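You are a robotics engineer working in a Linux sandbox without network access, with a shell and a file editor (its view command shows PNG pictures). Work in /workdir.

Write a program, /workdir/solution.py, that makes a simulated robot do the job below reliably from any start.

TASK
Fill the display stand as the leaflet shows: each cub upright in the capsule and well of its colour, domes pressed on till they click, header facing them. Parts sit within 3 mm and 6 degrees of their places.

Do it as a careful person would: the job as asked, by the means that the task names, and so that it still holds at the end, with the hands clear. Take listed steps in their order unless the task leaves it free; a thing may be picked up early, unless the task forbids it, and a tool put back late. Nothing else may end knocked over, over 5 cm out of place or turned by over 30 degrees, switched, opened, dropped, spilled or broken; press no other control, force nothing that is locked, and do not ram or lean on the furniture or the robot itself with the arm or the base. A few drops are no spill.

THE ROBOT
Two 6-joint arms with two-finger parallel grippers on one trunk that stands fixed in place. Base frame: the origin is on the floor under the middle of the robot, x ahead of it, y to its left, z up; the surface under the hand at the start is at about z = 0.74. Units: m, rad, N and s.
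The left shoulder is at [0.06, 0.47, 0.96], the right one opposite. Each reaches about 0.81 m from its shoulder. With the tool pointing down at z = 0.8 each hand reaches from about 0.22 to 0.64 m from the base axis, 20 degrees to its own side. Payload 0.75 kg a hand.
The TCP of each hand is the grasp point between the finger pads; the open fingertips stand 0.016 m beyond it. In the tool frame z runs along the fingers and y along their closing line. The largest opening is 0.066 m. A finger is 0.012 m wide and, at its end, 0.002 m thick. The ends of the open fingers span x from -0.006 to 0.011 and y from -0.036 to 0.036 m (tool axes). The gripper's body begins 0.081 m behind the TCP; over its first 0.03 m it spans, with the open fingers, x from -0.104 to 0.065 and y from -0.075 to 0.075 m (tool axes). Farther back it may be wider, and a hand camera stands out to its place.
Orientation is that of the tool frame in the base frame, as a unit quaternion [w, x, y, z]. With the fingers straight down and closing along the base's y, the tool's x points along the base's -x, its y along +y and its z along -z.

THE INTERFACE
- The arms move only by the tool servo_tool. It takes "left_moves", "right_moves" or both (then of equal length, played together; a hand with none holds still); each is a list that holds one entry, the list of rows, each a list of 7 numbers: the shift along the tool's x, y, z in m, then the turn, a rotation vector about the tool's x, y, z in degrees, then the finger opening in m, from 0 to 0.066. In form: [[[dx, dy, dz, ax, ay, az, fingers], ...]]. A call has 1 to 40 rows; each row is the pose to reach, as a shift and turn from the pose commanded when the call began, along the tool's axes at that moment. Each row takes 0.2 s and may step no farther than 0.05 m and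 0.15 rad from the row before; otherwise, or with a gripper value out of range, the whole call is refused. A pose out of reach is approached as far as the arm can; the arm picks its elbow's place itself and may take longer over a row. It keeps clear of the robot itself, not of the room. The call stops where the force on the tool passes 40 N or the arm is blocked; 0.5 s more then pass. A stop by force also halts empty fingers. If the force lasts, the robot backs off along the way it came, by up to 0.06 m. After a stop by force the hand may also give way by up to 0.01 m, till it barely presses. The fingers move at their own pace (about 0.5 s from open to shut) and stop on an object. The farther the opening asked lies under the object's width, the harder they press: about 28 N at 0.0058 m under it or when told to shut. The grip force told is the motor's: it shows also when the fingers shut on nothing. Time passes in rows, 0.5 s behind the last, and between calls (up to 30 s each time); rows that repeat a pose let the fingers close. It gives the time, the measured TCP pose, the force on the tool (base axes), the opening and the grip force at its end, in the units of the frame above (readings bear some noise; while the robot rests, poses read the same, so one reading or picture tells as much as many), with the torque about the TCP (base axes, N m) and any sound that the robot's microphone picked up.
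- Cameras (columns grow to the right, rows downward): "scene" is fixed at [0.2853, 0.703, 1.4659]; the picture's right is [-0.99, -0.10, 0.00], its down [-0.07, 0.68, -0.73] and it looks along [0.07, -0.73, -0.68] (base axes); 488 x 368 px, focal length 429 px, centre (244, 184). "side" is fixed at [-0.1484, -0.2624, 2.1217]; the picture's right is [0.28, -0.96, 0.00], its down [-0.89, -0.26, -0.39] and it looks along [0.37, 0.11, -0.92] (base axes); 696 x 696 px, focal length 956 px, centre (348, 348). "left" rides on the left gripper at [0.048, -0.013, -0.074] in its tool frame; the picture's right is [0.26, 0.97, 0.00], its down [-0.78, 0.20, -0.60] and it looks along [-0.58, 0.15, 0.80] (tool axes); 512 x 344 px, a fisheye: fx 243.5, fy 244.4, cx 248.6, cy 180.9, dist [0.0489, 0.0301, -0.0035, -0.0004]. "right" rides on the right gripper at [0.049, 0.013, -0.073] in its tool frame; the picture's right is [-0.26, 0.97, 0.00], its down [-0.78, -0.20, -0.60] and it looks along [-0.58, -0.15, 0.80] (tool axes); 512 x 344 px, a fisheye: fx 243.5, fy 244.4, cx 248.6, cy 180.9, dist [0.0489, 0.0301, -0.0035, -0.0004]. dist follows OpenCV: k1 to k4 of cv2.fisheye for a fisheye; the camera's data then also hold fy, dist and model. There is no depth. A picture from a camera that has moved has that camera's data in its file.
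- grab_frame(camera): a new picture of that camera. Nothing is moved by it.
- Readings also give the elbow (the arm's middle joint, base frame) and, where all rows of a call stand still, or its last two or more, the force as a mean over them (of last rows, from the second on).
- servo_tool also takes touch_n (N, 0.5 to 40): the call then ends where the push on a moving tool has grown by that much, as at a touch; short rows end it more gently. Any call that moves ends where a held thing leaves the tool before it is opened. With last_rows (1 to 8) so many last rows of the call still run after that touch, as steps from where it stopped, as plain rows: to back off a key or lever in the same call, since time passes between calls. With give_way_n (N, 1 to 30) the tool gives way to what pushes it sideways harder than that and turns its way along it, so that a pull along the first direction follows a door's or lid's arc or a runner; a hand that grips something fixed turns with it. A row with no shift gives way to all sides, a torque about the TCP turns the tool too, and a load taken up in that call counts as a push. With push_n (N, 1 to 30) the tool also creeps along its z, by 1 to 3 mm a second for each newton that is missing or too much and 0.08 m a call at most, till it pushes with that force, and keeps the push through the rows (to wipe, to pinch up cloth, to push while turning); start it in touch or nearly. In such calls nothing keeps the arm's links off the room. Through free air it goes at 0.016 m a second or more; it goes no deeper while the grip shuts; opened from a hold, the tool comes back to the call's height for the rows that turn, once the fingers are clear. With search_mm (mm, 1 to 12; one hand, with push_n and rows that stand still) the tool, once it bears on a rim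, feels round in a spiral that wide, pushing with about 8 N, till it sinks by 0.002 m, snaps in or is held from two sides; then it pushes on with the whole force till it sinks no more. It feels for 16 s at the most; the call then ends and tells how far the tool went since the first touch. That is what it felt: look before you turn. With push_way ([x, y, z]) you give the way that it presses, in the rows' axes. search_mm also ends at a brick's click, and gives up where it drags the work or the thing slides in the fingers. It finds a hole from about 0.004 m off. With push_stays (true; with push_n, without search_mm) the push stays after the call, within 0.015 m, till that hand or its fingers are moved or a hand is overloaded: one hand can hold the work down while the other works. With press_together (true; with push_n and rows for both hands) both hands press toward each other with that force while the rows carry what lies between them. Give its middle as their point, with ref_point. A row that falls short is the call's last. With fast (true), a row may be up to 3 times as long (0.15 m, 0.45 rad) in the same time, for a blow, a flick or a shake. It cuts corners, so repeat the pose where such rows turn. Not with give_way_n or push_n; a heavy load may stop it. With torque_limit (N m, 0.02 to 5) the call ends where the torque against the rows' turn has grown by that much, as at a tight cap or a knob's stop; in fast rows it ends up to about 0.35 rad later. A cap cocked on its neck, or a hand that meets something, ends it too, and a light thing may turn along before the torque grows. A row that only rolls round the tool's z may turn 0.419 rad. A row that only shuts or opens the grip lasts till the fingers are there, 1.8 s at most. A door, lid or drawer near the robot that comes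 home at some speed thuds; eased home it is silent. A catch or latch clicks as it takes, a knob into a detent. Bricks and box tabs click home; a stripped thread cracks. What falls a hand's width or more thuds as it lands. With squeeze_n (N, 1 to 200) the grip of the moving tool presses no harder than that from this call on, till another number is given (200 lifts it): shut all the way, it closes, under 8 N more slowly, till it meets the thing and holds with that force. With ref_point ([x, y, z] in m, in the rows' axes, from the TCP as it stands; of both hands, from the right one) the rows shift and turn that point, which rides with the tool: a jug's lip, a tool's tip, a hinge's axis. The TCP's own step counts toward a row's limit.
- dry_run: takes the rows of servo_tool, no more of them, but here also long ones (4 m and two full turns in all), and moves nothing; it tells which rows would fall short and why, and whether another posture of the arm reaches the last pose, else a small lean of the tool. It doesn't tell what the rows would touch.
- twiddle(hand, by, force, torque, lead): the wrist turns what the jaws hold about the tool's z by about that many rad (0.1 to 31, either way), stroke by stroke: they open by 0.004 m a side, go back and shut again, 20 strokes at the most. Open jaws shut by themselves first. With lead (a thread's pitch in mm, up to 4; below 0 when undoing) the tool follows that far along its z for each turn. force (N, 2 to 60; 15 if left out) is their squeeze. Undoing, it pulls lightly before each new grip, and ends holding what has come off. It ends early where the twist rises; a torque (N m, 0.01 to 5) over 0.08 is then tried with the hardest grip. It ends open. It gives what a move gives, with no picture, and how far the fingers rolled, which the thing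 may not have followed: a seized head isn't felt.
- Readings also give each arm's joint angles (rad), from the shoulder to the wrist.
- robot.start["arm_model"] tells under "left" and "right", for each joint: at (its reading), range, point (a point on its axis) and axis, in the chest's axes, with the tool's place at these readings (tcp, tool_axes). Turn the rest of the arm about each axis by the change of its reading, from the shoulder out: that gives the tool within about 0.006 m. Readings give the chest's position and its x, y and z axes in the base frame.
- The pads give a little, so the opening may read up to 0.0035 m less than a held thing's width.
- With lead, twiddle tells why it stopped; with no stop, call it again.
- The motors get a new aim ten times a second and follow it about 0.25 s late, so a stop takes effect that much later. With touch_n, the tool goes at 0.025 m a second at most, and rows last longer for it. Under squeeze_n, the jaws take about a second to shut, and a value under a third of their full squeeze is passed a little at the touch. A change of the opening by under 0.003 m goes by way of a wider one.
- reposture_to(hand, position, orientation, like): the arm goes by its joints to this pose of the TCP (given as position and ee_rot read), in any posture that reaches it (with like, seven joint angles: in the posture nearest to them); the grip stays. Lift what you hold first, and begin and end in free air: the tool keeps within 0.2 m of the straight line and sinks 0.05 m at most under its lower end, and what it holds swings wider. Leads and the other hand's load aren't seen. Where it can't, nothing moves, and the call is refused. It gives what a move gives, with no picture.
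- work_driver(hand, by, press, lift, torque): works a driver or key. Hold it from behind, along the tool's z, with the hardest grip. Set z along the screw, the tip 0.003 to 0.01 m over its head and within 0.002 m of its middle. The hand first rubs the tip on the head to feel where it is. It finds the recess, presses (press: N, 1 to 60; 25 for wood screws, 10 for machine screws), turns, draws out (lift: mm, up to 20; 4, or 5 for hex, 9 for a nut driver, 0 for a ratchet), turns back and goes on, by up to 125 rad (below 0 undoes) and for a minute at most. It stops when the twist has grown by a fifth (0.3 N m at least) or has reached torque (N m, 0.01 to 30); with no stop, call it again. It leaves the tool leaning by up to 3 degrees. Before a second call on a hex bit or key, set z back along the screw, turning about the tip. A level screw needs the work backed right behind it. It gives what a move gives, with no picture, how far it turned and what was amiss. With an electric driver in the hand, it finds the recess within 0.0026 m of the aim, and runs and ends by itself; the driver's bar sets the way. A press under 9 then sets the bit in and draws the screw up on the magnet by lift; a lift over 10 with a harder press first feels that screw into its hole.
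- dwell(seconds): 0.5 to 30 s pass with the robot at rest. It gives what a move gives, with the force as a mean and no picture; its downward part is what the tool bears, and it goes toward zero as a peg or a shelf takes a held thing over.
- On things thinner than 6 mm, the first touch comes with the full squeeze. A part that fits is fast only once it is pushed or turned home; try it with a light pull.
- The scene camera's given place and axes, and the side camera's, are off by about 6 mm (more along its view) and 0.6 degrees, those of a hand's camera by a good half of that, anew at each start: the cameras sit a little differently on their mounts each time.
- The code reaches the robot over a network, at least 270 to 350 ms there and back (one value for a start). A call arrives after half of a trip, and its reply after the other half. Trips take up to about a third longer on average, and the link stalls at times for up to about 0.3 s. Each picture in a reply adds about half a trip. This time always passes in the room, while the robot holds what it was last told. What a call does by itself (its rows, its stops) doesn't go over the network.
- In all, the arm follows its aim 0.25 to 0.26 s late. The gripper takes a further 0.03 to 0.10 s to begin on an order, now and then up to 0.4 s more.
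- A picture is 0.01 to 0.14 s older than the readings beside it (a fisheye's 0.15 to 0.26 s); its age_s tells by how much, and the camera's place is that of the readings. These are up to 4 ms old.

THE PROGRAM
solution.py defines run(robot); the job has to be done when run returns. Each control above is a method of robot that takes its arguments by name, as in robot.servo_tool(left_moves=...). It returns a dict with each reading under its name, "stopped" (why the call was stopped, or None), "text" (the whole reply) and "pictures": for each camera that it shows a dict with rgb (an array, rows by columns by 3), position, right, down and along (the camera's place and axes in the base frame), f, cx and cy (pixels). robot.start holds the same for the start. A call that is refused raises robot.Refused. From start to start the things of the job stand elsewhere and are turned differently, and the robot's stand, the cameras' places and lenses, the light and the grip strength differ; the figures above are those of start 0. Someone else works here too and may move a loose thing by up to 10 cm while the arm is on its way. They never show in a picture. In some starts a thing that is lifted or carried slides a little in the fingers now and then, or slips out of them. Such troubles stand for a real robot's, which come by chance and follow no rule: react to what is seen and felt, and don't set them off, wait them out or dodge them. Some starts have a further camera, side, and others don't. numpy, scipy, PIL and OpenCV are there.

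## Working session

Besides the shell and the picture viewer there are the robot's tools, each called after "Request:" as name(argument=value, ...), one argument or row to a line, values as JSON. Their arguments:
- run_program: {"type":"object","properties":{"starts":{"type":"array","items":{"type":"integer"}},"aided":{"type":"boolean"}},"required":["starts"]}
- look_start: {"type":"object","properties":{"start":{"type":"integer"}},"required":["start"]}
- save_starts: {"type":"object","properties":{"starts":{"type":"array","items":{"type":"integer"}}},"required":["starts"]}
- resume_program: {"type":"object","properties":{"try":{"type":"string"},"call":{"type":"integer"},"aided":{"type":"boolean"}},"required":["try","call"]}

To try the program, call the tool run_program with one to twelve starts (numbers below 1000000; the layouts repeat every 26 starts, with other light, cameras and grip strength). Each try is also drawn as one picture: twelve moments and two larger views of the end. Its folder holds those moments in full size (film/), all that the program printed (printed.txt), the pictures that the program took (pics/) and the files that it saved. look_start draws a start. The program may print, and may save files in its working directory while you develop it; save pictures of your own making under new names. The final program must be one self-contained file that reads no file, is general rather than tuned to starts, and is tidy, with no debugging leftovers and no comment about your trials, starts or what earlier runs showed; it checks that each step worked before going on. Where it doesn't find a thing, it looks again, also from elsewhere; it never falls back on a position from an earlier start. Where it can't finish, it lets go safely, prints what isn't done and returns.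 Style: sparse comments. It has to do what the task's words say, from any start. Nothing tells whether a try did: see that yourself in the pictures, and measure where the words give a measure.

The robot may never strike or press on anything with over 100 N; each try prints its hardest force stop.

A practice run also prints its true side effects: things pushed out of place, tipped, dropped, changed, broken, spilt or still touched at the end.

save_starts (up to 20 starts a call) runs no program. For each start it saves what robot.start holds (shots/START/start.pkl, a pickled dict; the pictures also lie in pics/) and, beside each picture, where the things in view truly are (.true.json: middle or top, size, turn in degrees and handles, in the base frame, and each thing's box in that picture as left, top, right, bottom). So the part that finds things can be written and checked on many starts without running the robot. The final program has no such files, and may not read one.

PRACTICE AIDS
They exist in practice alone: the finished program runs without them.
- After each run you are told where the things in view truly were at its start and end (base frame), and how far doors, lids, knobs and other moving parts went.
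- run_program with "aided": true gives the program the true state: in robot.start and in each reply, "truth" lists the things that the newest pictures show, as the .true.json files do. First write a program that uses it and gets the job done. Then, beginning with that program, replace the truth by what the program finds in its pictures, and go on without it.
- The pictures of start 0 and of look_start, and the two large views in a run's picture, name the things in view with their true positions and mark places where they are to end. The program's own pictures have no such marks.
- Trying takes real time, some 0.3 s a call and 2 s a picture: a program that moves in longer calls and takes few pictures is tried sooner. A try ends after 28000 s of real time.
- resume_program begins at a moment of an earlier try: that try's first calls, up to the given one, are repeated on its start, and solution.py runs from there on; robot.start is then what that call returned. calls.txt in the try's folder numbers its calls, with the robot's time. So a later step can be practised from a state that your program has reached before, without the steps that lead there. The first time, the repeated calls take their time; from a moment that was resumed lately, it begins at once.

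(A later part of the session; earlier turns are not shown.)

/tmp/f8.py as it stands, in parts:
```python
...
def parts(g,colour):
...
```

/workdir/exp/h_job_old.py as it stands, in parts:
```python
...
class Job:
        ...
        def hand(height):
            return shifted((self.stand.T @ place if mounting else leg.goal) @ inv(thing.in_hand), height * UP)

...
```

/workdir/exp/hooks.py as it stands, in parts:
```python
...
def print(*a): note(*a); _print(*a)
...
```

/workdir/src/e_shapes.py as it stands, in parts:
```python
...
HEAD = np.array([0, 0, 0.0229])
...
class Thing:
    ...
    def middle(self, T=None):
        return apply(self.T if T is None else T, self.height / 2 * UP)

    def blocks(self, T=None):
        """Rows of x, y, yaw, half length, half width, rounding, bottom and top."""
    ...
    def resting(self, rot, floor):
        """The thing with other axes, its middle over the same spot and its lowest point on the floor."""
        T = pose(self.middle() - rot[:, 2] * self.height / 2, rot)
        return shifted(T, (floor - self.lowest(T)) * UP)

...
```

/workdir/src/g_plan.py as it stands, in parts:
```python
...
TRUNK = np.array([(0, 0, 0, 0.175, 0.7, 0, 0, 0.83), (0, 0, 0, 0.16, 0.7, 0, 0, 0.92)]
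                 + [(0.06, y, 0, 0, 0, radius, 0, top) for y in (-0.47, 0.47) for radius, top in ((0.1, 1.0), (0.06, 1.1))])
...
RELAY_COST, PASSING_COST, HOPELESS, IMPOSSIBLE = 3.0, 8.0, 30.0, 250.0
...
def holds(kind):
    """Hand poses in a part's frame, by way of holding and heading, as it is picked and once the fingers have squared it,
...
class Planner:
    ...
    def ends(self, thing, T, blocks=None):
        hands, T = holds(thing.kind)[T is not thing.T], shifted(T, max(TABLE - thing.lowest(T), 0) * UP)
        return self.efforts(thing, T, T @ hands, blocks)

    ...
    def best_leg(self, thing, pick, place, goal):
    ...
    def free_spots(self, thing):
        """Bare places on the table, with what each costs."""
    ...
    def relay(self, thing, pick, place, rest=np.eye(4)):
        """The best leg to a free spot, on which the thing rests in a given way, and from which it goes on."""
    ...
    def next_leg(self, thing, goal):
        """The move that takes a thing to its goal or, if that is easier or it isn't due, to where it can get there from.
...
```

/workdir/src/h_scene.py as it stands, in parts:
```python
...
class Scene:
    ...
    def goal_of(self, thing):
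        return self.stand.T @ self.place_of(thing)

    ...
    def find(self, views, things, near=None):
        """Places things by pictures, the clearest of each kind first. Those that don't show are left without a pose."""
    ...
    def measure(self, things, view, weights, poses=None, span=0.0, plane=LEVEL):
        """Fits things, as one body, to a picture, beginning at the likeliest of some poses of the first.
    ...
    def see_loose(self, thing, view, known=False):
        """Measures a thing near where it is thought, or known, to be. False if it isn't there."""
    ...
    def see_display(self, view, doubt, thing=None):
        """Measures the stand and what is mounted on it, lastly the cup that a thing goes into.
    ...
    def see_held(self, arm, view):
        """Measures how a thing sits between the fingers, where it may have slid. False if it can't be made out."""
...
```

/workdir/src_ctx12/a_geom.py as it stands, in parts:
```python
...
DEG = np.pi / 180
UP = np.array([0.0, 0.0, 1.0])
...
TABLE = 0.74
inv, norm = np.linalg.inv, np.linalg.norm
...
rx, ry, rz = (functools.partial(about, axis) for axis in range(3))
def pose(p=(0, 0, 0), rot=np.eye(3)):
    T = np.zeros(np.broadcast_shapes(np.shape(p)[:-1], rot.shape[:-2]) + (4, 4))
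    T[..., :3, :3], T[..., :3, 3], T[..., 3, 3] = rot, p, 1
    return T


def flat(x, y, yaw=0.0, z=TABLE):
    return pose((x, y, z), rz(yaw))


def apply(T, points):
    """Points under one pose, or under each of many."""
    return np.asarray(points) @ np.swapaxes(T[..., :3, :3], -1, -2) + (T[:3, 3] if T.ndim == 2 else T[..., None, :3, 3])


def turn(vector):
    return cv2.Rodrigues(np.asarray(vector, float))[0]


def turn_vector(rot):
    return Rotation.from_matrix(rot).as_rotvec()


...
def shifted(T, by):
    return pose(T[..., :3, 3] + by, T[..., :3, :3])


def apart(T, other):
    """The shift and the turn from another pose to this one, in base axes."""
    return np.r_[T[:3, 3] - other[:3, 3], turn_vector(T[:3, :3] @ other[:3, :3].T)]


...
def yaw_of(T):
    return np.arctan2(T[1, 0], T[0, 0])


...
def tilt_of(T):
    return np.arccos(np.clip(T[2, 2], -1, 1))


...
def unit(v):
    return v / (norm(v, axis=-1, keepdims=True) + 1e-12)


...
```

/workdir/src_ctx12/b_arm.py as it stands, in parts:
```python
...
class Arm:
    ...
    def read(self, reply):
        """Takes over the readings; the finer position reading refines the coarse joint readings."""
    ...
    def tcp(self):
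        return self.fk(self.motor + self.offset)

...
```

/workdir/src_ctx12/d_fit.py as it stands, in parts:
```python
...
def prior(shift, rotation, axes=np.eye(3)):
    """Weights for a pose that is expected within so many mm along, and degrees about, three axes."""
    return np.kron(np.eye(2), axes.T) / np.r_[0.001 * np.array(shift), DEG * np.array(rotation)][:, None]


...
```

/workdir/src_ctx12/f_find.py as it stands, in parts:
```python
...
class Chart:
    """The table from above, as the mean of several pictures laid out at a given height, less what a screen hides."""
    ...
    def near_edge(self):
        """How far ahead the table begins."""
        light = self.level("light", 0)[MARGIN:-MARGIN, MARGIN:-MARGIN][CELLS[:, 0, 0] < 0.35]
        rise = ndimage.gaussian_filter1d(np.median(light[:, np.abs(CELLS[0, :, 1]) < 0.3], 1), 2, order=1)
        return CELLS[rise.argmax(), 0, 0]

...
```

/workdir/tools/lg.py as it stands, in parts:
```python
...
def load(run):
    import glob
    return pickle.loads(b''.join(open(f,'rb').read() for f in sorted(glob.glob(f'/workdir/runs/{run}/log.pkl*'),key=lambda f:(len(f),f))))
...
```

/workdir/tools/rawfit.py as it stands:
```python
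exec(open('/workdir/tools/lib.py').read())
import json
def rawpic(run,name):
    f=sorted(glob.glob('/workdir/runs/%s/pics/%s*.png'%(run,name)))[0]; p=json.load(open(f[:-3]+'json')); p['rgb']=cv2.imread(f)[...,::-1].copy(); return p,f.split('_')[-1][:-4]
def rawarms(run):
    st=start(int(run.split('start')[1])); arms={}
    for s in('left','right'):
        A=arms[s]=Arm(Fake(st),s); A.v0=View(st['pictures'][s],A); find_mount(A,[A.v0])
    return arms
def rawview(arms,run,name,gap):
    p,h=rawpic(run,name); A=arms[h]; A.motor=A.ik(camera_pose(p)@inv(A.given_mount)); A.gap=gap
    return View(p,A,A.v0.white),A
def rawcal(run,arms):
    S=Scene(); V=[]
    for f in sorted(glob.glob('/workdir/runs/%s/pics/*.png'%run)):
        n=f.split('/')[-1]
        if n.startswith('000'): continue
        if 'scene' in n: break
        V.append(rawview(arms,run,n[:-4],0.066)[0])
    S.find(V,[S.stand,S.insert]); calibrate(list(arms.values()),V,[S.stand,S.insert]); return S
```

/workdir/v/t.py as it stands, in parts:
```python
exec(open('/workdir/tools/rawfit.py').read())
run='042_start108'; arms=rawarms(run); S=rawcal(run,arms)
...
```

View /workdir/v/a.png

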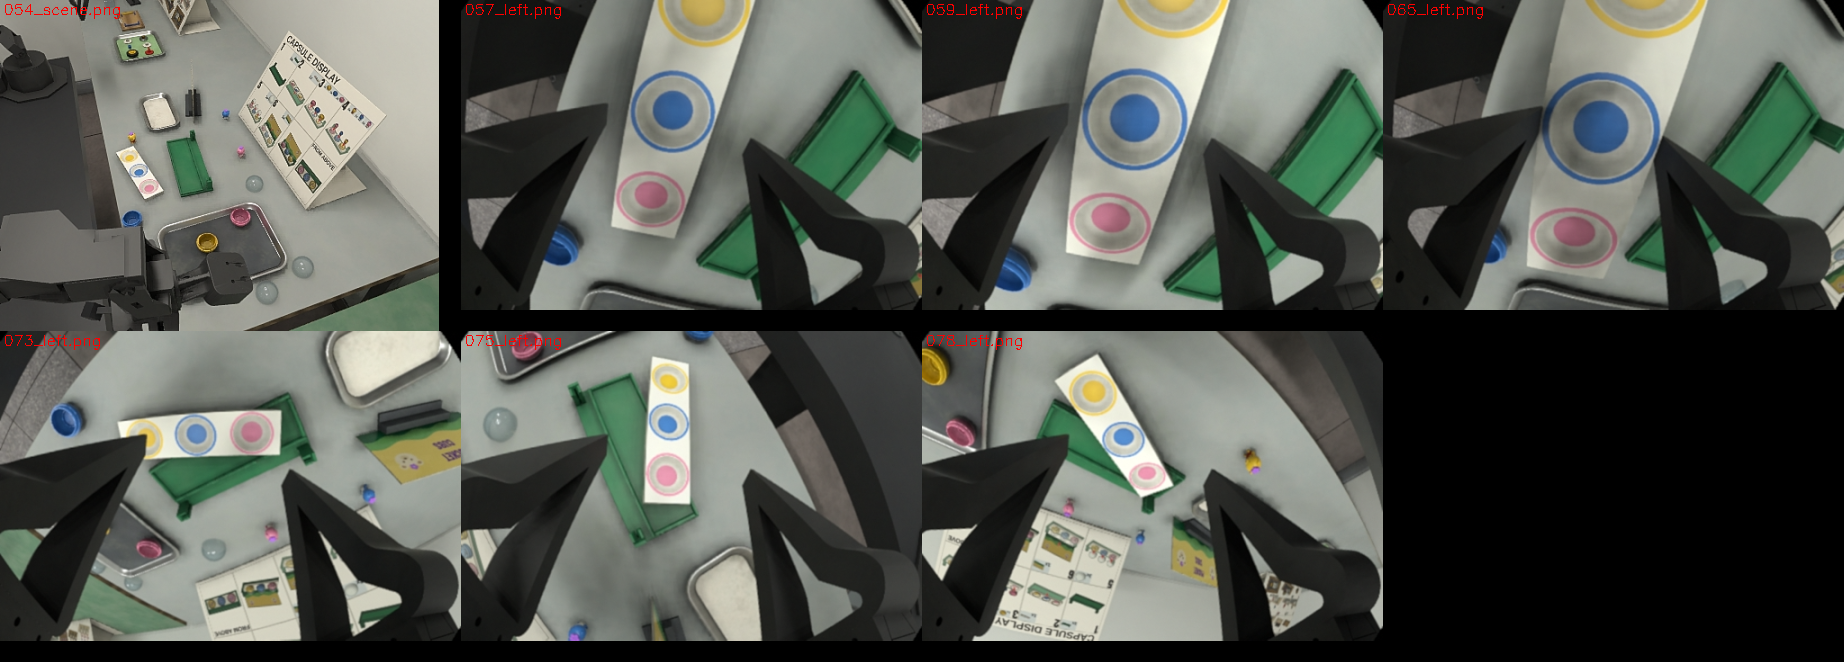

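```bash
cd /workdir && export OMP_NUM_THREADS=1 && cat > /tmp/r120.py <<'E'
exec(open('/workdir/tools/rawfit.py').read())
import pickle
np.set_printoptions(precision=2,suppress=True,linewidth=170)
run='044_start120'; arms=rawarms(run); S=rawcal(run,arms)
V=[]
for f in sorted(glob.glob('/workdir/runs/%s/pics/*.png'%run)):
    n=f.split('/')[-1]
    if n.startswith('000'): continue
    if 'scene' in n: break
    V.append(rawview(arms,run,n[:-4],0.066)[0])
S.edge=Chart(V).near_edge(); S.find(V,[t for t in S.things if t.T is None])
for t in S.things: print(t, None if t.T is None else (np.round(t.T[:3,3],3).tolist(), round(yaw_of(t.T)/DEG)))
for a in arms.values(): a.robot=None
pickle.dump((arms,S),open('/tmp/s120.pkl','wb'))
E
sed 's/120/123/g' /tmp/r120.py > /tmp/r123.py; (python /tmp/r120.py > /tmp/o120 2>&1 & python /tmp/r123.py > /tmp/o123 2>&1; wait); cat /tmp/o120 /tmp/o123; cat src/f_find.py
```

```text
stand ([0.411, -0.003, 0.74], -170)
insert ([0.235, -0.024, 0.74], 95)
pink cup ([0.437, -0.162, 0.74], 0)
blue cup ([0.308, -0.483, 0.74], 0)
yellow cup ([0.317, -0.189, 0.74], 0)
pink cub ([0.338, 0.195, 0.744], 0)
blue cub ([0.59, 0.171, 0.74], 0)
yellow cub ([0.404, 0.093, 0.74], 0)
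pink dome ([0.212, -0.306, 0.74], 0)
blue dome ([0.296, -0.405, 0.744], 0)
yellow dome ([0.404, -0.483, 0.74], 0)
card ([0.494, 0.207, 0.746], -74)
holder ([0.494, 0.207, 0.74], -74)
cup tray ([0.38, -0.351, 0.74], 88)
cub tray ([0.353, 0.204, 0.74], 90)
leaflet ([0.698, -0.162, 0.74], -92)
stand ([0.443, 0.035, 0.74], -94)
insert ([0.303, 0.053, 0.74], 102)
pink cup ([0.512, -0.195, 0.744], 0)
blue cup ([0.254, -0.108, 0.74], 0)
yellow cup ([0.41, -0.237, 0.744], 0)
pink cub ([0.599, 0.021, 0.74], 0)
blue cub ([0.617, 0.201, 0.74], 0)
yellow cub ([0.311, 0.189, 0.74], 0)
pink dome ([0.593, -0.363, 0.74], 0)
blue dome ([0.59, -0.099, 0.74], 0)
yellow dome ([0.491, -0.387, 0.74], 0)
card ([0.533, 0.303, 0.746], -104)
holder ([0.533, 0.303, 0.74], -104)
cup tray ([0.434, -0.252, 0.74], 88)
cub tray ([0.413, 0.306, 0.74], 90)
leaflet ([0.77, -0.006, 0.74], -88)


# ---------------------------------------------------------------- finding things

CELL, MARGIN = 0.003, 90
CELLS = np.stack(np.meshgrid(np.arange(0.14, 0.9, CELL), np.arange(-0.66, 0.72, CELL), indexing="ij"), -1)


def spot(image, z, inner, outer, contrast, x=0):
    """Tests that an image laid out at height z is stronger at an inner point than at an outer one, all in mm."""
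    return [(image, z, contrast, inner * way + (x, 0), outer * way + (x, 0)) for way in around(12)[:, :2]]


def above_table(image, z, radius, contrast):
    """Tests that an image is stronger round a circle than on the bare table."""
    return [(image, z, contrast, radius * way) for way in around(12)[:, :2]]


def border(image, z, half, inner, outer, contrast):
    """The same tests along a rectangle's sides, at two distances outside it."""
    tests = []
    for axis, side in itertools.product((0, 1), (-1, 1)):
        out, along = side * np.eye(2)[axis], np.eye(2)[1 - axis]
        for s in np.linspace(-1, 1, 6) * (half[1 - axis] - 24):
            tests.append((image, z, contrast, *(s * along + (half[axis] + d) * out for d in (inner, outer))))
    return tests


def strip(image, z, half, inner, outer, contrast):
    """The same tests across a line along x, and past its ends."""
    return ([(image, z, contrast, (x, inner), (x, outer)) for x in np.linspace(8 - half, half - 8, 12)]
            + [(image, z, contrast, (s * (half - d), inner), (s * (half + d), inner)) for s in (-1, 1) for d in (6, 12, 20)])


def patterns(thing):
    """The ways in which a thing shows from above: tests, the turns to try them at, its pose among them, and a weight."""
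    colour = thing.colour
    tests, turns = {
        "stand": (border("green", 10, (110, 44), -12, 12, 0.8), range(0, 180, 4)),
        "insert": ([test for k, name in enumerate(COLOURS) for test in spot(name, 8, 3, 42, 0.25, 68 * (k - 1))]
                   + border("light", 14, (102, 27), -6, 12, 0.15), range(0, 360, 5)),
        "cup": (spot(colour, 16, 18, 33, 0.7), [0]),
        "cub": (spot(colour, 24, 6, 21, 0.7) + spot("purple", 34, 0, 15, 0.5), [0]),
        "dome": (spot("glass", 16, 16, 33, 0.05) + spot("light", 16, 3, 18, 0.06) + above_table("glass", 16, 12, 0.08), [0]),
        "cup tray": (border("dark", 6, (100, 135), -18, 12, 0.25) + border("light", 14, (100, 135), -5, -15, 0.15)
                     + border("dark", 6, (100, 135), 0, 12, 0.15), range(0, 180, 2)),
        "cub tray": (border("light", 4, (95, 55), -24, -9, 0.25) + border("light", 8, (95, 55), 12, 0, 0.15),
                     range(0, 180, 3)),
        "card": (strip("green", 28, 100, 0, -21, 0.7) + strip("yellow", 100, 100, 0, 24, 0.5)
                 + strip("dark", 16, 60, -12, -39, 0.3), range(-180, 1, 2)),
        "leaflet": (strip("light", 2, 210, -87, -102, 0.06) + strip("glass", 2, 210, -87, -105, -0.05), range(-130, -49)),
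    }[thing.kind]
    ways = [(tests, turns, pose(0.006 * UP * (thing.kind == "card")), 1)]
    if thing.kind == "cub":
        ways.append((spot(colour, 14, 4, 24, 0.7) + spot("purple", 16, 0, 15, 0.5, 12), range(0, 360, 30),
                     pose((-HEAD[2], 0, 0.011), ry(90 * DEG)), 0.75))
    return ways


class Chart:
    """The table from above, as the mean of several pictures laid out at a given height, less what a screen hides."""

    def __init__(self, views, screen=None):
        low = np.dstack([CELLS, np.full(CELLS.shape[:2], TABLE + 0.025)])
        self.views = views
        self.shown = [screen is None or ~hidden(low, view.pose[:3, 3], screen.blocks()) for view in views]

    @functools.lru_cache(1)
    def layout(self, z):
        points, laid = np.dstack([CELLS, np.full(CELLS.shape[:2], TABLE + z / 1000)]), []
        for view, shown in zip(self.views, self.shown):
            uv, far = view.project(points), norm(points - view.pose[:3, 3], axis=-1)
            weight = shown * view.clear(uv) * (0.3 / np.clip(far, 0.3, 0.8)) ** 4
            laid.append((uv.astype(np.float32), weight.astype(np.float32)))
        return laid

    @functools.lru_cache(16)
    def level(self, name, z):
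        total, weights = 0, 1e-9
        for view, (uv, weight) in zip(self.views, self.layout(z)):
            image = np.minimum(4 * view.image(name), 1) if name in HUES else view.image(name)
            total, weights = total + weight * sample(image, uv), weights + weight
        usual = np.median((total / weights)[weights > 0.05])
        level = cv2.GaussianBlur((total - weights * usual) / (weights + 0.005), (0, 0), 0.7)
        return np.pad(level.astype(np.float32), MARGIN, "edge")

    def near_edge(self):
        """How far ahead the table begins."""
        light = self.level("light", 0)[MARGIN:-MARGIN, MARGIN:-MARGIN][CELLS[:, 0, 0] < 0.35]
        rise = ndimage.gaussian_filter1d(np.median(light[:, np.abs(CELLS[0, :, 1]) < 0.3], 1), 2, order=1)
        return CELLS[rise.argmax(), 0, 0]

    def scores(self, tests, yaw):
        total = 0
        for name, z, contrast, *points in tests:
            inner, *outer = (self.level(name, z)[i:, j:][:CELLS.shape[0], :CELLS.shape[1]] for i, j in
                             MARGIN + np.round(points @ rz(-yaw)[:2, :2] / 1000 / CELL).astype(int))
            total += np.clip((inner - sum(outer)) / contrast, -1, 1)
        return total / len(tests)

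    def match(self, thing, allowed):
        """The score and pose of a thing's best match in the allowed cells."""
        found = []
        for tests, turns, T, weight in patterns(thing):
            scores = np.array([self.scores(tests, yaw * DEG) for yaw in turns])
            best = np.where(allowed, cv2.GaussianBlur(scores.max(0), (0, 0), 1), -1)
            i, j = np.unravel_index(best.argmax(), best.shape)
            found.append((weight * best[i, j], flat(*CELLS[i, j], turns[scores[:, i, j].argmax()] * DEG) @ T))
        return max(found, key=lambda item: item[0])


def in_view(view, thing):
    """The share of a thing that lies in a picture, clear of the fingers."""
    return view.clear(view.project(apply(thing.T, thing.hull()))).mean()


def sight(view, shape, T, span=0.036, reaches=(7, 5, 3, 2)):
    """Fits a large shape to a picture whose own place is in doubt."""
    T = search(view, shape, turned(T, np.array([-110, 0, 110]) * span), span)[0]
    return fit([view], [shape], [T], [prior((50, 50, 20), (6, 6, 12))], reaches)[0]


def calibrate(arms, views, landmarks):
    """Sets the joint offsets so that the landmarks lie still on the table in all pictures."""
    def residuals(x, scale):
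        for arm, offset in zip(arms, x[:12].reshape(2, 6)):
            arm.offset = offset
        for thing, T, move in zip(landmarks, first, x[12:].reshape(-1, 3)):
            thing.T = T @ flat(*move, 0)
        return np.concatenate([softened(misses(view.lens, inv(view.pose) @ thing.T, t), scale) / np.sqrt(len(t[0]) / 10)
                               for view, thing, t in sightings] + [x[:12] / 0.03, x[12:]])

    for span, reaches in ((0.036, (7, 5, 3, 2)), (0.009, (3, 2))):
        sightings, first = [], [thing.T for thing in landmarks]
        for view, thing in itertools.product(views, landmarks):
            if view.arm and in_view(view, thing) > 0.5:
                _, share, traced = sight(view, thing.edges, thing.T, span, reaches)
                if share > 0.5 and len(traced[0]) > 80:
                    sightings.append((view, thing, traced))
        x = np.r_[arms[0].offset, arms[1].offset, np.zeros(3 * len(landmarks))]
        for scale in (30, 1):
            x = x + solve(lambda d: residuals(x + d, scale), len(x), 30)
        residuals(x, 1)
    return sightings
```

```bash
cd /workdir && export OMP_NUM_THREADS=1 && cat > /tmp/p120.py <<'E'
exec(open('/workdir/tools/rawfit.py').read())
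import pickle
np.set_printoptions(precision=2,suppress=True,linewidth=170)
run='044_start120'; arms,S=pickle.load(open('/tmp/s120.pkl','rb'))
for t in S.parts[:5]: t.mounted=True; t.T=S.goal_of(t)
cub=S.cubs[1]
v,A=rawview(arms,run,'270',0.04)
cub.T=flat(*A.tcp[:2,3]); print(S.see_loose(cub,v),cub.T[:3,3]*1000,yaw_of(cub.T)/DEG,tilt_of(cub.T)/DEG)
v,A=rawview(arms,run,'272',0.04); print(S.see_loose(cub,v,True),cub.T[:3,3]*1000,yaw_of(cub.T)/DEG,tilt_of(cub.T)/DEG)
cub.in_hand=inv(shifted(A.tcp,-0.014*UP))@cub.T; cub.stood=True; A.held=cub
print('in hand',cub.in_hand[:3,3]*1000)
for n,d in [('278',0),('282',12),('285',4),('287',2.5),('290',2.5),('293',2.5),('295',2.5),('299',2.5),('302',2.5),('304',2.5),('307',2.5),('312',2.5),('316',2.5),('322',0)]:
    v,A=rawview(arms,run,n,0.0205); cub.T=A.tcp@cub.in_hand
    ok=S.see_held(A,v); sh=S.measure([cub],v,prior((.1,.1,.1),(.1,.1,.1)))[1]
    ok2=d and S.see_display(v,d,cub)
    print(n,ok,round(sh,2),ok2,'in hand',cub.in_hand[:3,3]*1000,'off',1000*(inv(S.goal_of(cub))@cub.T)[:3,3],'rot',apart(cub.T,S.goal_of(cub))[3:]/DEG,'tcp',A.tcp[:3,3]*1000,'stand',S.stand.T[:3,3]*1000)
A.held=None
cub.T=flat(*cub.T[:2,3])
v,A=rawview(arms,run,'333',0.04); print(S.see_loose(cub,v),cub.T[:3,3]*1000,cub.T[:3,2],cub.T[:3,1],tilt_of(cub.T)/DEG)
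pickle.dump((arms,S),open('/tmp/s120b.pkl','wb'))
P=Planner(list(arms.values()),S)
for b in (None,P.blocks(cub)):
    e=P.ends(cub,cub.T,b); print('pick',e.min((1,2)))
leg=P.next_leg(cub,S.goal_of(cub)); print(leg.cost,leg.arm.side,leg.goal)
E
cat > /tmp/p123.py <<'E'
exec(open('/workdir/tools/rawfit.py').read())
import pickle
np.set_printoptions(precision=2,suppress=True,linewidth=170)
run='044_start123'; arms,S=pickle.load(open('/tmp/s123.pkl','rb'))
V=[rawview(arms,run,n,0.066)[0] for n in ('073','075','078')]
t=S.insert; P=Planner(list(arms.values()),S)
S.find(V,[t],np.array([0.39,0.03,0.74])); print(t.T[:3,3]*1000,yaw_of(t.T)/DEG)
print('pick',P.ends(t,t.T,P.blocks(t)).min((1,2)))
T0=t.T
for v in V:
    t.T=T0
    print(S.see_loose(t,v),t.middle()*1000,yaw_of(t.T)/DEG,t.T[2,:2]/DEG,S.measure([t],v,prior((.1,.1,.1),(.1,.1,.1)))[1])
    print('pick',P.ends(t,t.T,P.blocks(t)).min((1,2)), P.next_leg(t,S.goal_of(t)).cost)
E
(python /tmp/p120.py > /tmp/o120 2>&1 & python /tmp/p123.py > /tmp/o123 2>&1; wait); cat /tmp/o120 /tmp/o123
```

```text
True [251.19 240.99 742.67] 40.28447603714173 0.14321187650547348
True [250.86 241.38 742.97] 40.65426532278612 0.1640151679873836
in hand [-7.25  0.15 31.07]
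278 True 0.8 0 in hand [-6.84  0.92 32.24] off [ 112.71 -258.07   29.62] rot [  -1.33    0.76 -150.34] tcp [257.41 245.28 819.95] stand [410.72  -2.51 740.  ]
282 True 0.61 True in hand [-12.09  -2.53  30.28] off [ 3.6  -3.87 48.62] rot [-1.54 11.75 -5.69] tcp [406.13  12.54 841.1 ] stand [411.75   0.55 741.86]
285 True 0.61 True in hand [-11.53  -2.36  31.82] off [-3.4  -1.18 20.88] rot [ 0.36 -1.89 -0.13] tcp [405.72   9.85 813.21] stand [411.63   0.82 741.41]
287 True 0.6 True in hand [-10.64  -2.29  35.22] off [-0.84 -0.7   6.64] rot [ 0.24 -1.82  0.03] tcp [403.58   8.5  802.24] stand [413.42   0.66 741.98]
290 True 0.64 True in hand [-8.4  -2.11 36.85] off [-1.79 -0.14  3.86] rot [ 2.1  -8.38  0.11] tcp [402.14   5.93 799.57] stand [413.9   -0.63 741.92]
293 True 0.57 True in hand [-8.17 -2.1  36.9 ] off [-0.38  0.22  8.58] rot [ 0.3  -0.18  0.97] tcp [405.8    6.49 806.12] stand [413.67  -0.76 742.33]
295 True 0.53 True in hand [-7.64 -2.18 36.83] off [0.53 0.3  8.94] rot [-0.07  0.5  -0.34] tcp [405.59   6.62 806.43] stand [413.94  -0.68 742.36]
299 True 0.53 True in hand [-7.49 -2.14 37.1 ] off [-0.55 -0.48  3.92] rot [ 0.04  0.01 -0.86] tcp [406.5    7.06 801.48] stand [414.45  -1.09 742.27]
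302 True 0.54 True in hand [-6.9  -2.3  36.46] off [-1.15 -0.03 10.29] rot [ 0.44 -1.18 -1.15] tcp [405.99   6.66 806.95] stand [413.86  -0.83 742.3 ]
304 True 0.52 True in hand [-7.06 -2.46 35.62] off [0.64 0.04 9.07] rot [-0.27  1.1  -0.1 ] tcp [405.6    6.38 805.38] stand [413.8   -0.83 742.46]
307 True 0.57 True in hand [-8.26 -2.12 36.58] off [-0.33  0.6   4.53] rot [-1.04  1.97  0.3 ] tcp [407.28   6.32 802.02] stand [414.28  -1.31 742.36]
312 True 0.54 True in hand [-7.89 -2.26 36.13] off [-0.64  0.29 10.14] rot [ 0.15 -0.27  0.56] tcp [405.87   6.34 806.67] stand [413.9   -0.86 742.24]
316 True 0.57 True in hand [-9.15 -2.14 36.31] off [-0.17 -0.19  3.94] rot [-0.22  1.18  0.26] tcp [406.78   6.65 801.44] stand [414.59  -1.26 742.57]
322 True 0.59 0 in hand [-7.88 -2.33 35.94] off [161.23 -14.75  31.44] rot [  -1.54   -1.7  -150.58] tcp [256.42   2.82 829.27] stand [414.59  -1.26 742.57]
True [247.96  -8.45 766.33] [ 0.62 -0.65 -0.44] [ 0.29 -0.33  0.9 ] 115.93596058437456
pick [1.13 0.01]
pick [1.2  0.08]
128.6342632289951 right [[-0.98  0.18  0.01  0.41]
 [-0.18 -0.98 -0.01  0.01]
 [ 0.01 -0.01  1.    0.76]
 [ 0.    0.    0.    1.  ]]
[386.  30. 740.] -120.00000000000001
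pick [628.44 627.58]
True [385.7   28.07 761.22] -121.59574308279005 [-2.42  3.22] 0.7434833177466161
pick [0.17 0.18] 0.6727903825096786
True [383.62  26.04 756.75] -120.50296569664789 [-2.29  1.42] 0.7760163820047072
pick [0.08 0.11] 0.5994197169843765
True [383.31  26.59 763.37] -121.35562320671025 [-2.57  4.24] 0.7801150499907525
pick [0.26 0.27] 0.7689745529483146
```

```bash
cd /workdir && export OMP_NUM_THREADS=1 && cat > /tmp/q1.py <<'E'
exec(open('/workdir/tools/rawfit.py').read())
import pickle
np.set_printoptions(precision=2,suppress=True,linewidth=170)
run='044_start120'; arms,S=pickle.load(open('/tmp/s120b.pkl','rb'))
cub=S.cubs[1]; P=Planner(list(arms.values()),S)
sp,_=P.free_spots(cub); print(S.edge,len(sp),np.round(sp[:,:2,3],2).tolist())
T0=cub.T
up=T0[:3,2]; ax=unit(np.cross(UP,up))
for tilt in (116,100,90,85):
    cub.T=T0; cub.T=cub.resting(turn(ax*(tilt*DEG-tilt_of(T0)))@T0[:3,:3],TABLE)
    goal=S.goal_of(cub)
    pick,place=(P.ends(cub,T,P.blocks(cub,T)) for T in (cub.T,goal)); place+=2*holds('cub')[2]
    standing = RELAY_COST + P.ends(cub, flat(0.45, 0.2), TRUNK).min((0, 2), keepdims=True)
    rest = inv(flat(*cub.middle()[:2])) @ cub.resting(cub.T[:3, :3], TABLE)
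    print(tilt,P.best_leg(cub,pick,place,goal).cost,P.relay(cub,pick,place).cost,P.relay(cub,pick,standing,rest).cost,flush=True)
E
cat > /tmp/q2.py <<'E'
exec(open('/workdir/tools/rawfit.py').read())
import pickle
np.set_printoptions(precision=2,suppress=True,linewidth=170)
run='044_start120'; arms,S=pickle.load(open('/tmp/s120.pkl','rb'))
for t in S.parts[:5]: t.mounted=True; t.T=S.goal_of(t)
cub=S.cubs[1]
v,A=rawview(arms,run,'270',0.04)
cub.T=flat(*A.tcp[:2,3]); S.see_loose(cub,v)
v,A=rawview(arms,run,'272',0.04); S.see_loose(cub,v,True)
cub.in_hand=inv(shifted(A.tcp,-0.014*UP))@cub.T; cub.stood=True; A.held=cub
v,A=rawview(arms,run,'278',0.0205); cub.T=A.tcp@cub.in_hand; S.see_held(A,v); H=cub.in_hand
for n in ('278','282','287','295','322'):
    v,A=rawview(arms,run,n,0.0195); hand=A.tcp; cub.T=hand@H; pad=pose((0.003,0,0.013))
    w=prior((3,1.5,2),(3,4,3),hand[:3,:3])/1.5
    for roll in (-24,-16,-8,0,8,16,24):
        out=[]
        for spin in (-12,0,12):
            c=pose(HEAD)
            slid=[hand@pad@pose((0,0,z),ry(a*DEG))@inv(hand@pad)@cub.T@c@pose(rot=rx(roll*DEG)@rz(spin*DEG))@inv(c) for z in (0,0.004) for a in range(-20,21,10)]
            T,sh=S.measure([cub],v,w,slid,0.0075)
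            out.append('%.2f %s %s'%(sh,np.round(turn_vector((inv(cub.T)@T)[:3,:3])/DEG),np.round(apply(inv(hand)@T,HEAD)*1000,1)))
        print(n,roll,' | '.join(out),flush=True)
ims=[cv2.resize(cv2.imread(glob.glob('/workdir/runs/%s/pics/%s*.png'%(run,n))[0])[95:205,195:305],None,fx=4,fy=4,interpolation=cv2.INTER_CUBIC) for n in ('278','282','290','322')]
cv2.imwrite('/workdir/v/a.png',np.hstack(ims))
E
(timeout 100 python /tmp/q1.py > /tmp/o120 2>&1 & timeout 100 python /tmp/q2.py > /tmp/o123 2>&1; wait); cat /tmp/o120 /tmp/o123
```

```text
0.17600000000000005 43 [[0.49, -0.14], [0.45, -0.15], [0.41, -0.15], [0.37, -0.15], [0.33, -0.16], [0.28, -0.15], [0.51, -0.17], [0.51, -0.11], [0.43, -0.12], [0.47, -0.18], [0.43, -0.18], [0.47, -0.11], [0.39, -0.18], [0.26, -0.11], [0.3, -0.18], [0.39, -0.12], [0.26, -0.18], [0.31, -0.13], [0.35, -0.12], [0.35, -0.19], [0.25, -0.07], [0.25, 0.06], [0.25, -0.03], [0.25, 0.01], [0.25, 0.1], [0.25, 0.3], [0.25, 0.26], [0.25, 0.19], [0.25, 0.14], [0.49, -0.08], [0.51, -0.21], [0.47, 0.1], [0.45, -0.21], [0.41, -0.09], [0.41, -0.21], [0.29, 0.07], [0.45, -0.08], [0.33, 0.07], [0.32, -0.21], [0.45, 0.13], [0.28, -0.21], [0.29, -0.09], [0.37, -0.09]]
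116 378.0901079704175 936.9436899243976 959.6896062622843
100 44.845292558317034 371.2008129830551 26.009367751274652
90 37.01905722468233 22.913561790885357 22.66232108085975
85 33.391589966666196 16.300475099399304 21.559427959651625
278 -24 0.46 [-20.   6.  -7.] [-1.7  2.3 16.1] | 0.41 [-13.   1.   1.] [ 1.3  1.2 12.1] | 0.44 [-19.  -8.   5.] [ 1.1  1.3 12.7]
278 -16 0.77 [-0.  0. -1.] [ 1.9  0.9 10.9] | 0.79 [-0. -0. -0.] [ 1.8  0.9 11.1] | 0.79 [-0. -0.  0.] [ 1.9  0.9 11. ]
278 -8 0.79 [ 0. -0. -0.] [ 1.9  0.9 11.1] | 0.80 [ 0. -0.  0.] [ 1.8  0.9 11.1] | 0.80 [ 0. -0.  0.] [ 1.9  0.9 11.1]
278 0 0.79 [ 0.  0. -0.] [ 1.9  1.  11.2] | 0.80 [1. 0. 0.] [ 1.9  1.  11.1] | 0.80 [1. 0. 0.] [ 1.9  1.  11.1]
278 8 0.76 [ 3.  0. -0.] [ 1.9  1.3 11.1] | 0.79 [1. 1. 0.] [ 1.9  1.1 11.2] | 0.79 [1. 0. 1.] [ 1.9  1.  11.1]
278 16 0.73 [ 4.  0. -1.] [ 2.2  1.5 10.6] | 0.76 [ 3.  0. -0.] [ 2.2  1.4 10.7] | 0.76 [2. 0. 0.] [ 1.9  1.2 11.1]
278 24 0.33 [22. -5. -8.] [ 0.2  2.3 13.7] | 0.42 [20.  5.  9.] [ 1.3  1.7 12.5] | 0.43 [21.  5.  9.] [ 1.2  1.6 12.6]
282 -24 0.36 [-19.  16. -10.] [ 8.8 -5.3  8.4] | 0.51 [-12. -16.  -5.] [ 0.4 -4.2 10.6] | 0.43 [-21. -14.   0.] [-0.2 -5.5 12.5]
282 -16 0.42 [-14.  15.  -7.] [ 8.5 -4.7  8.3] | 0.50 [-12. -17.  -4.] [-0.3 -4.1 11.6] | 0.50 [-11. -16.  -3.] [ 0.1 -3.9 10.9]
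282 -8 0.61 [ -2. -12.  -7.] [ 1.  -2.1 11.3] | 0.56 [ -7. -14.  -4.] [ 0.7 -3.1 10.9] | 0.47 [ -8. -17.  -2.] [-0.2 -3.2 11.4]
282 0 0.78 [ 6. -7. -4.] [ 1.1 -0.4 12.6] | 0.76 [ 6. -8. -4.] [ 1.1 -0.4 12.5] | 0.49 [  1. -17.  -3.] [-0.  -1.5 10.9]
282 8 0.77 [ 8. -7. -4.] [ 1.  0. 13.] | 0.78 [ 7. -7. -4.] [ 1.1 -0.  12.7] | 0.76 [ 8. -7. -3.] [ 1.   0.1 13.1]
282 16 0.69 [10. -5. -4.] [ 1.4  0.5 12.9] | 0.74 [ 8. -7. -3.] [ 0.9  0.2 13.2] | 0.57 [15.  2. -1.] [ 3.2  1.5 12.5]
282 24 0.71 [10. -5. -4.] [ 1.2  0.5 13. ] | 0.56 [16.  1. -2.] [ 2.8  1.7 12.6] | 0.54 [18.  4. -1.] [ 3.5  2.1 12.6]
287 -24 0.45 [-17.  19.  -4.] [ 6.8 -4.9 16.2] | 0.45 [-23.  -1.   2.] [ 3.7 -6.3 13. ] | 0.44 [-23.  -3.   3.] [ 3.7 -6.3 12. ]
287 -16 0.48 [-13.  22.  -8.] [ 8.7 -3.9 13.2] | 0.45 [-19.  18.  -2.] [ 6.2 -5.2 17. ] | 0.46 [-14. -23.   3.] [ 0.6 -4.4  9.7]
287 -8 0.63 [-1. -8. -6.] [ 0.9 -1.5 15.8] | 0.73 [ 5. -3. -3.] [ 0.6  0.1 18.1] | 0.66 [ 5. -1. -2.] [ 1.6 -0.2 17.3]
287 0 0.74 [ 6. -4. -4.] [ 0.8  0.1 17.4] | 0.75 [ 6. -4. -3.] [ 0.8  0.2 17.5] | 0.71 [ 7. -3. -2.] [ 1.   0.3 17.7]
287 8 0.73 [ 8. -2. -3.] [ 0.8  0.5 18.2] | 0.76 [ 8. -2. -2.] [ 0.7  0.6 18.3] | 0.74 [ 8. -2. -2.] [ 0.8  0.5 18.2]
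287 16 0.74 [ 9. -2. -3.] [ 0.8  0.7 18.2] | 0.73 [ 9. -3. -2.] [ 0.8  0.6 18.1] | 0.63 [14. -8. -1.] [ 0.8  1.4 15.5]
287 24 0.66 [12. -2. -3.] [ 1.5  1.2 17. ] | 0.65 [12. -1. -3.] [ 1.5  1.1 17.1] | 0.40 [19. -8. 19.] [ 2.6  0.9 12.9]
295 -24 0.36 [-18.  23.  -2.] [ 7.3 -4.9 13.9] | 0.39 [-18.  23.   3.] [ 6.6 -5.1 15.4] | 0.47 [-23. -18.   0.] [ 1.9 -6.5  6.7]
295 -16 0.48 [-11.  -4.  -6.] [ 1.6 -3.7 13.7] | 0.50 [-16. -26.  -3.] [-0.1 -5.2  7.5] | 0.42 [-13. -22.   1.] [-0.3 -4.3  9.6]
295 -8 0.68 [ 5.  3. -4.] [ 1.7 -0.3 16. ] | 0.64 [ 3.  3. -4.] [ 1.7 -0.5 16.1] | 0.43 [3. 5. 8.] [ 0.6  0.5 19.4]
295 0 0.67 [ 7.  6. -3.] [ 1.5  0.4 17.5] | 0.68 [ 6.  4. -2.] [ 1.5  0.1 17. ] | 0.70 [7. 7. 0.] [ 1.4  0.6 18.1]
295 8 0.68 [ 7.  6. -3.] [ 1.4  0.5 18. ] | 0.71 [ 8.  7. -1.] [ 1.4  0.6 18.1] | 0.70 [8. 6. 0.] [ 1.3  0.7 18.2]
295 16 0.69 [ 8.  6. -2.] [ 1.4  0.6 17.9] | 0.70 [ 8.  7. -1.] [ 1.3  0.7 18.3] | 0.68 [8. 6. 0.] [ 1.4  0.7 18.2]
295 24 0.63 [ 9.  6. -4.] [ 1.5  0.8 18. ] | 0.68 [ 9.  6. -1.] [ 1.3  0.8 18.2] | 0.61 [10.  6.  2.] [ 1.1  0.9 18.3]
322 -24 0.31 [-17. -10. -16.] [ 2.8 -1.  14. ] | 0.52 [-17.  -8.  -3.] [ 2.  -5.3 11.8] | 0.44 [-22. -12.   1.] [ 0.8 -6.  12.5]
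322 -16 0.84 [ 5.  3. -3.] [ 1.9 -0.2 16.4] | 0.85 [ 6.  3. -2.] [ 1.9 -0.1 16.6] | 0.54 [-11.  -5.  -1.] [ 1.6 -3.8 14. ]
322 -8 0.88 [ 6.  3. -2.] [ 1.7 -0.  16.8] | 0.89 [ 6.  3. -2.] [ 1.8 -0.  16.8] | 0.89 [ 6.  3. -2.] [ 1.8 -0.  16.8]
322 0 0.90 [ 7.  3. -2.] [ 1.7  0.1 16.9] | 0.90 [ 7.  3. -2.] [ 1.7  0.1 16.8] | 0.90 [ 7.  3. -2.] [ 1.7  0.1 16.8]
322 8 0.90 [ 7.  3. -2.] [ 1.7  0.1 16.9] | 0.89 [ 7.  3. -2.] [ 1.7  0.1 16.8] | 0.89 [ 7.  3. -2.] [ 1.7  0.1 16.8]
322 16 0.89 [ 7.  3. -2.] [ 1.7  0.2 16.9] | 0.89 [ 7.  3. -2.] [ 1.7  0.2 16.9] | 0.89 [ 8.  3. -2.] [ 1.7  0.2 16.9]
322 24 0.88 [ 8.  3. -2.] [ 1.7  0.2 16.9] | 0.88 [ 8.  3. -2.] [ 1.7  0.2 16.9] | 0.43 [23.  5.  5.] [ 1.2  0.6 18.2]
```

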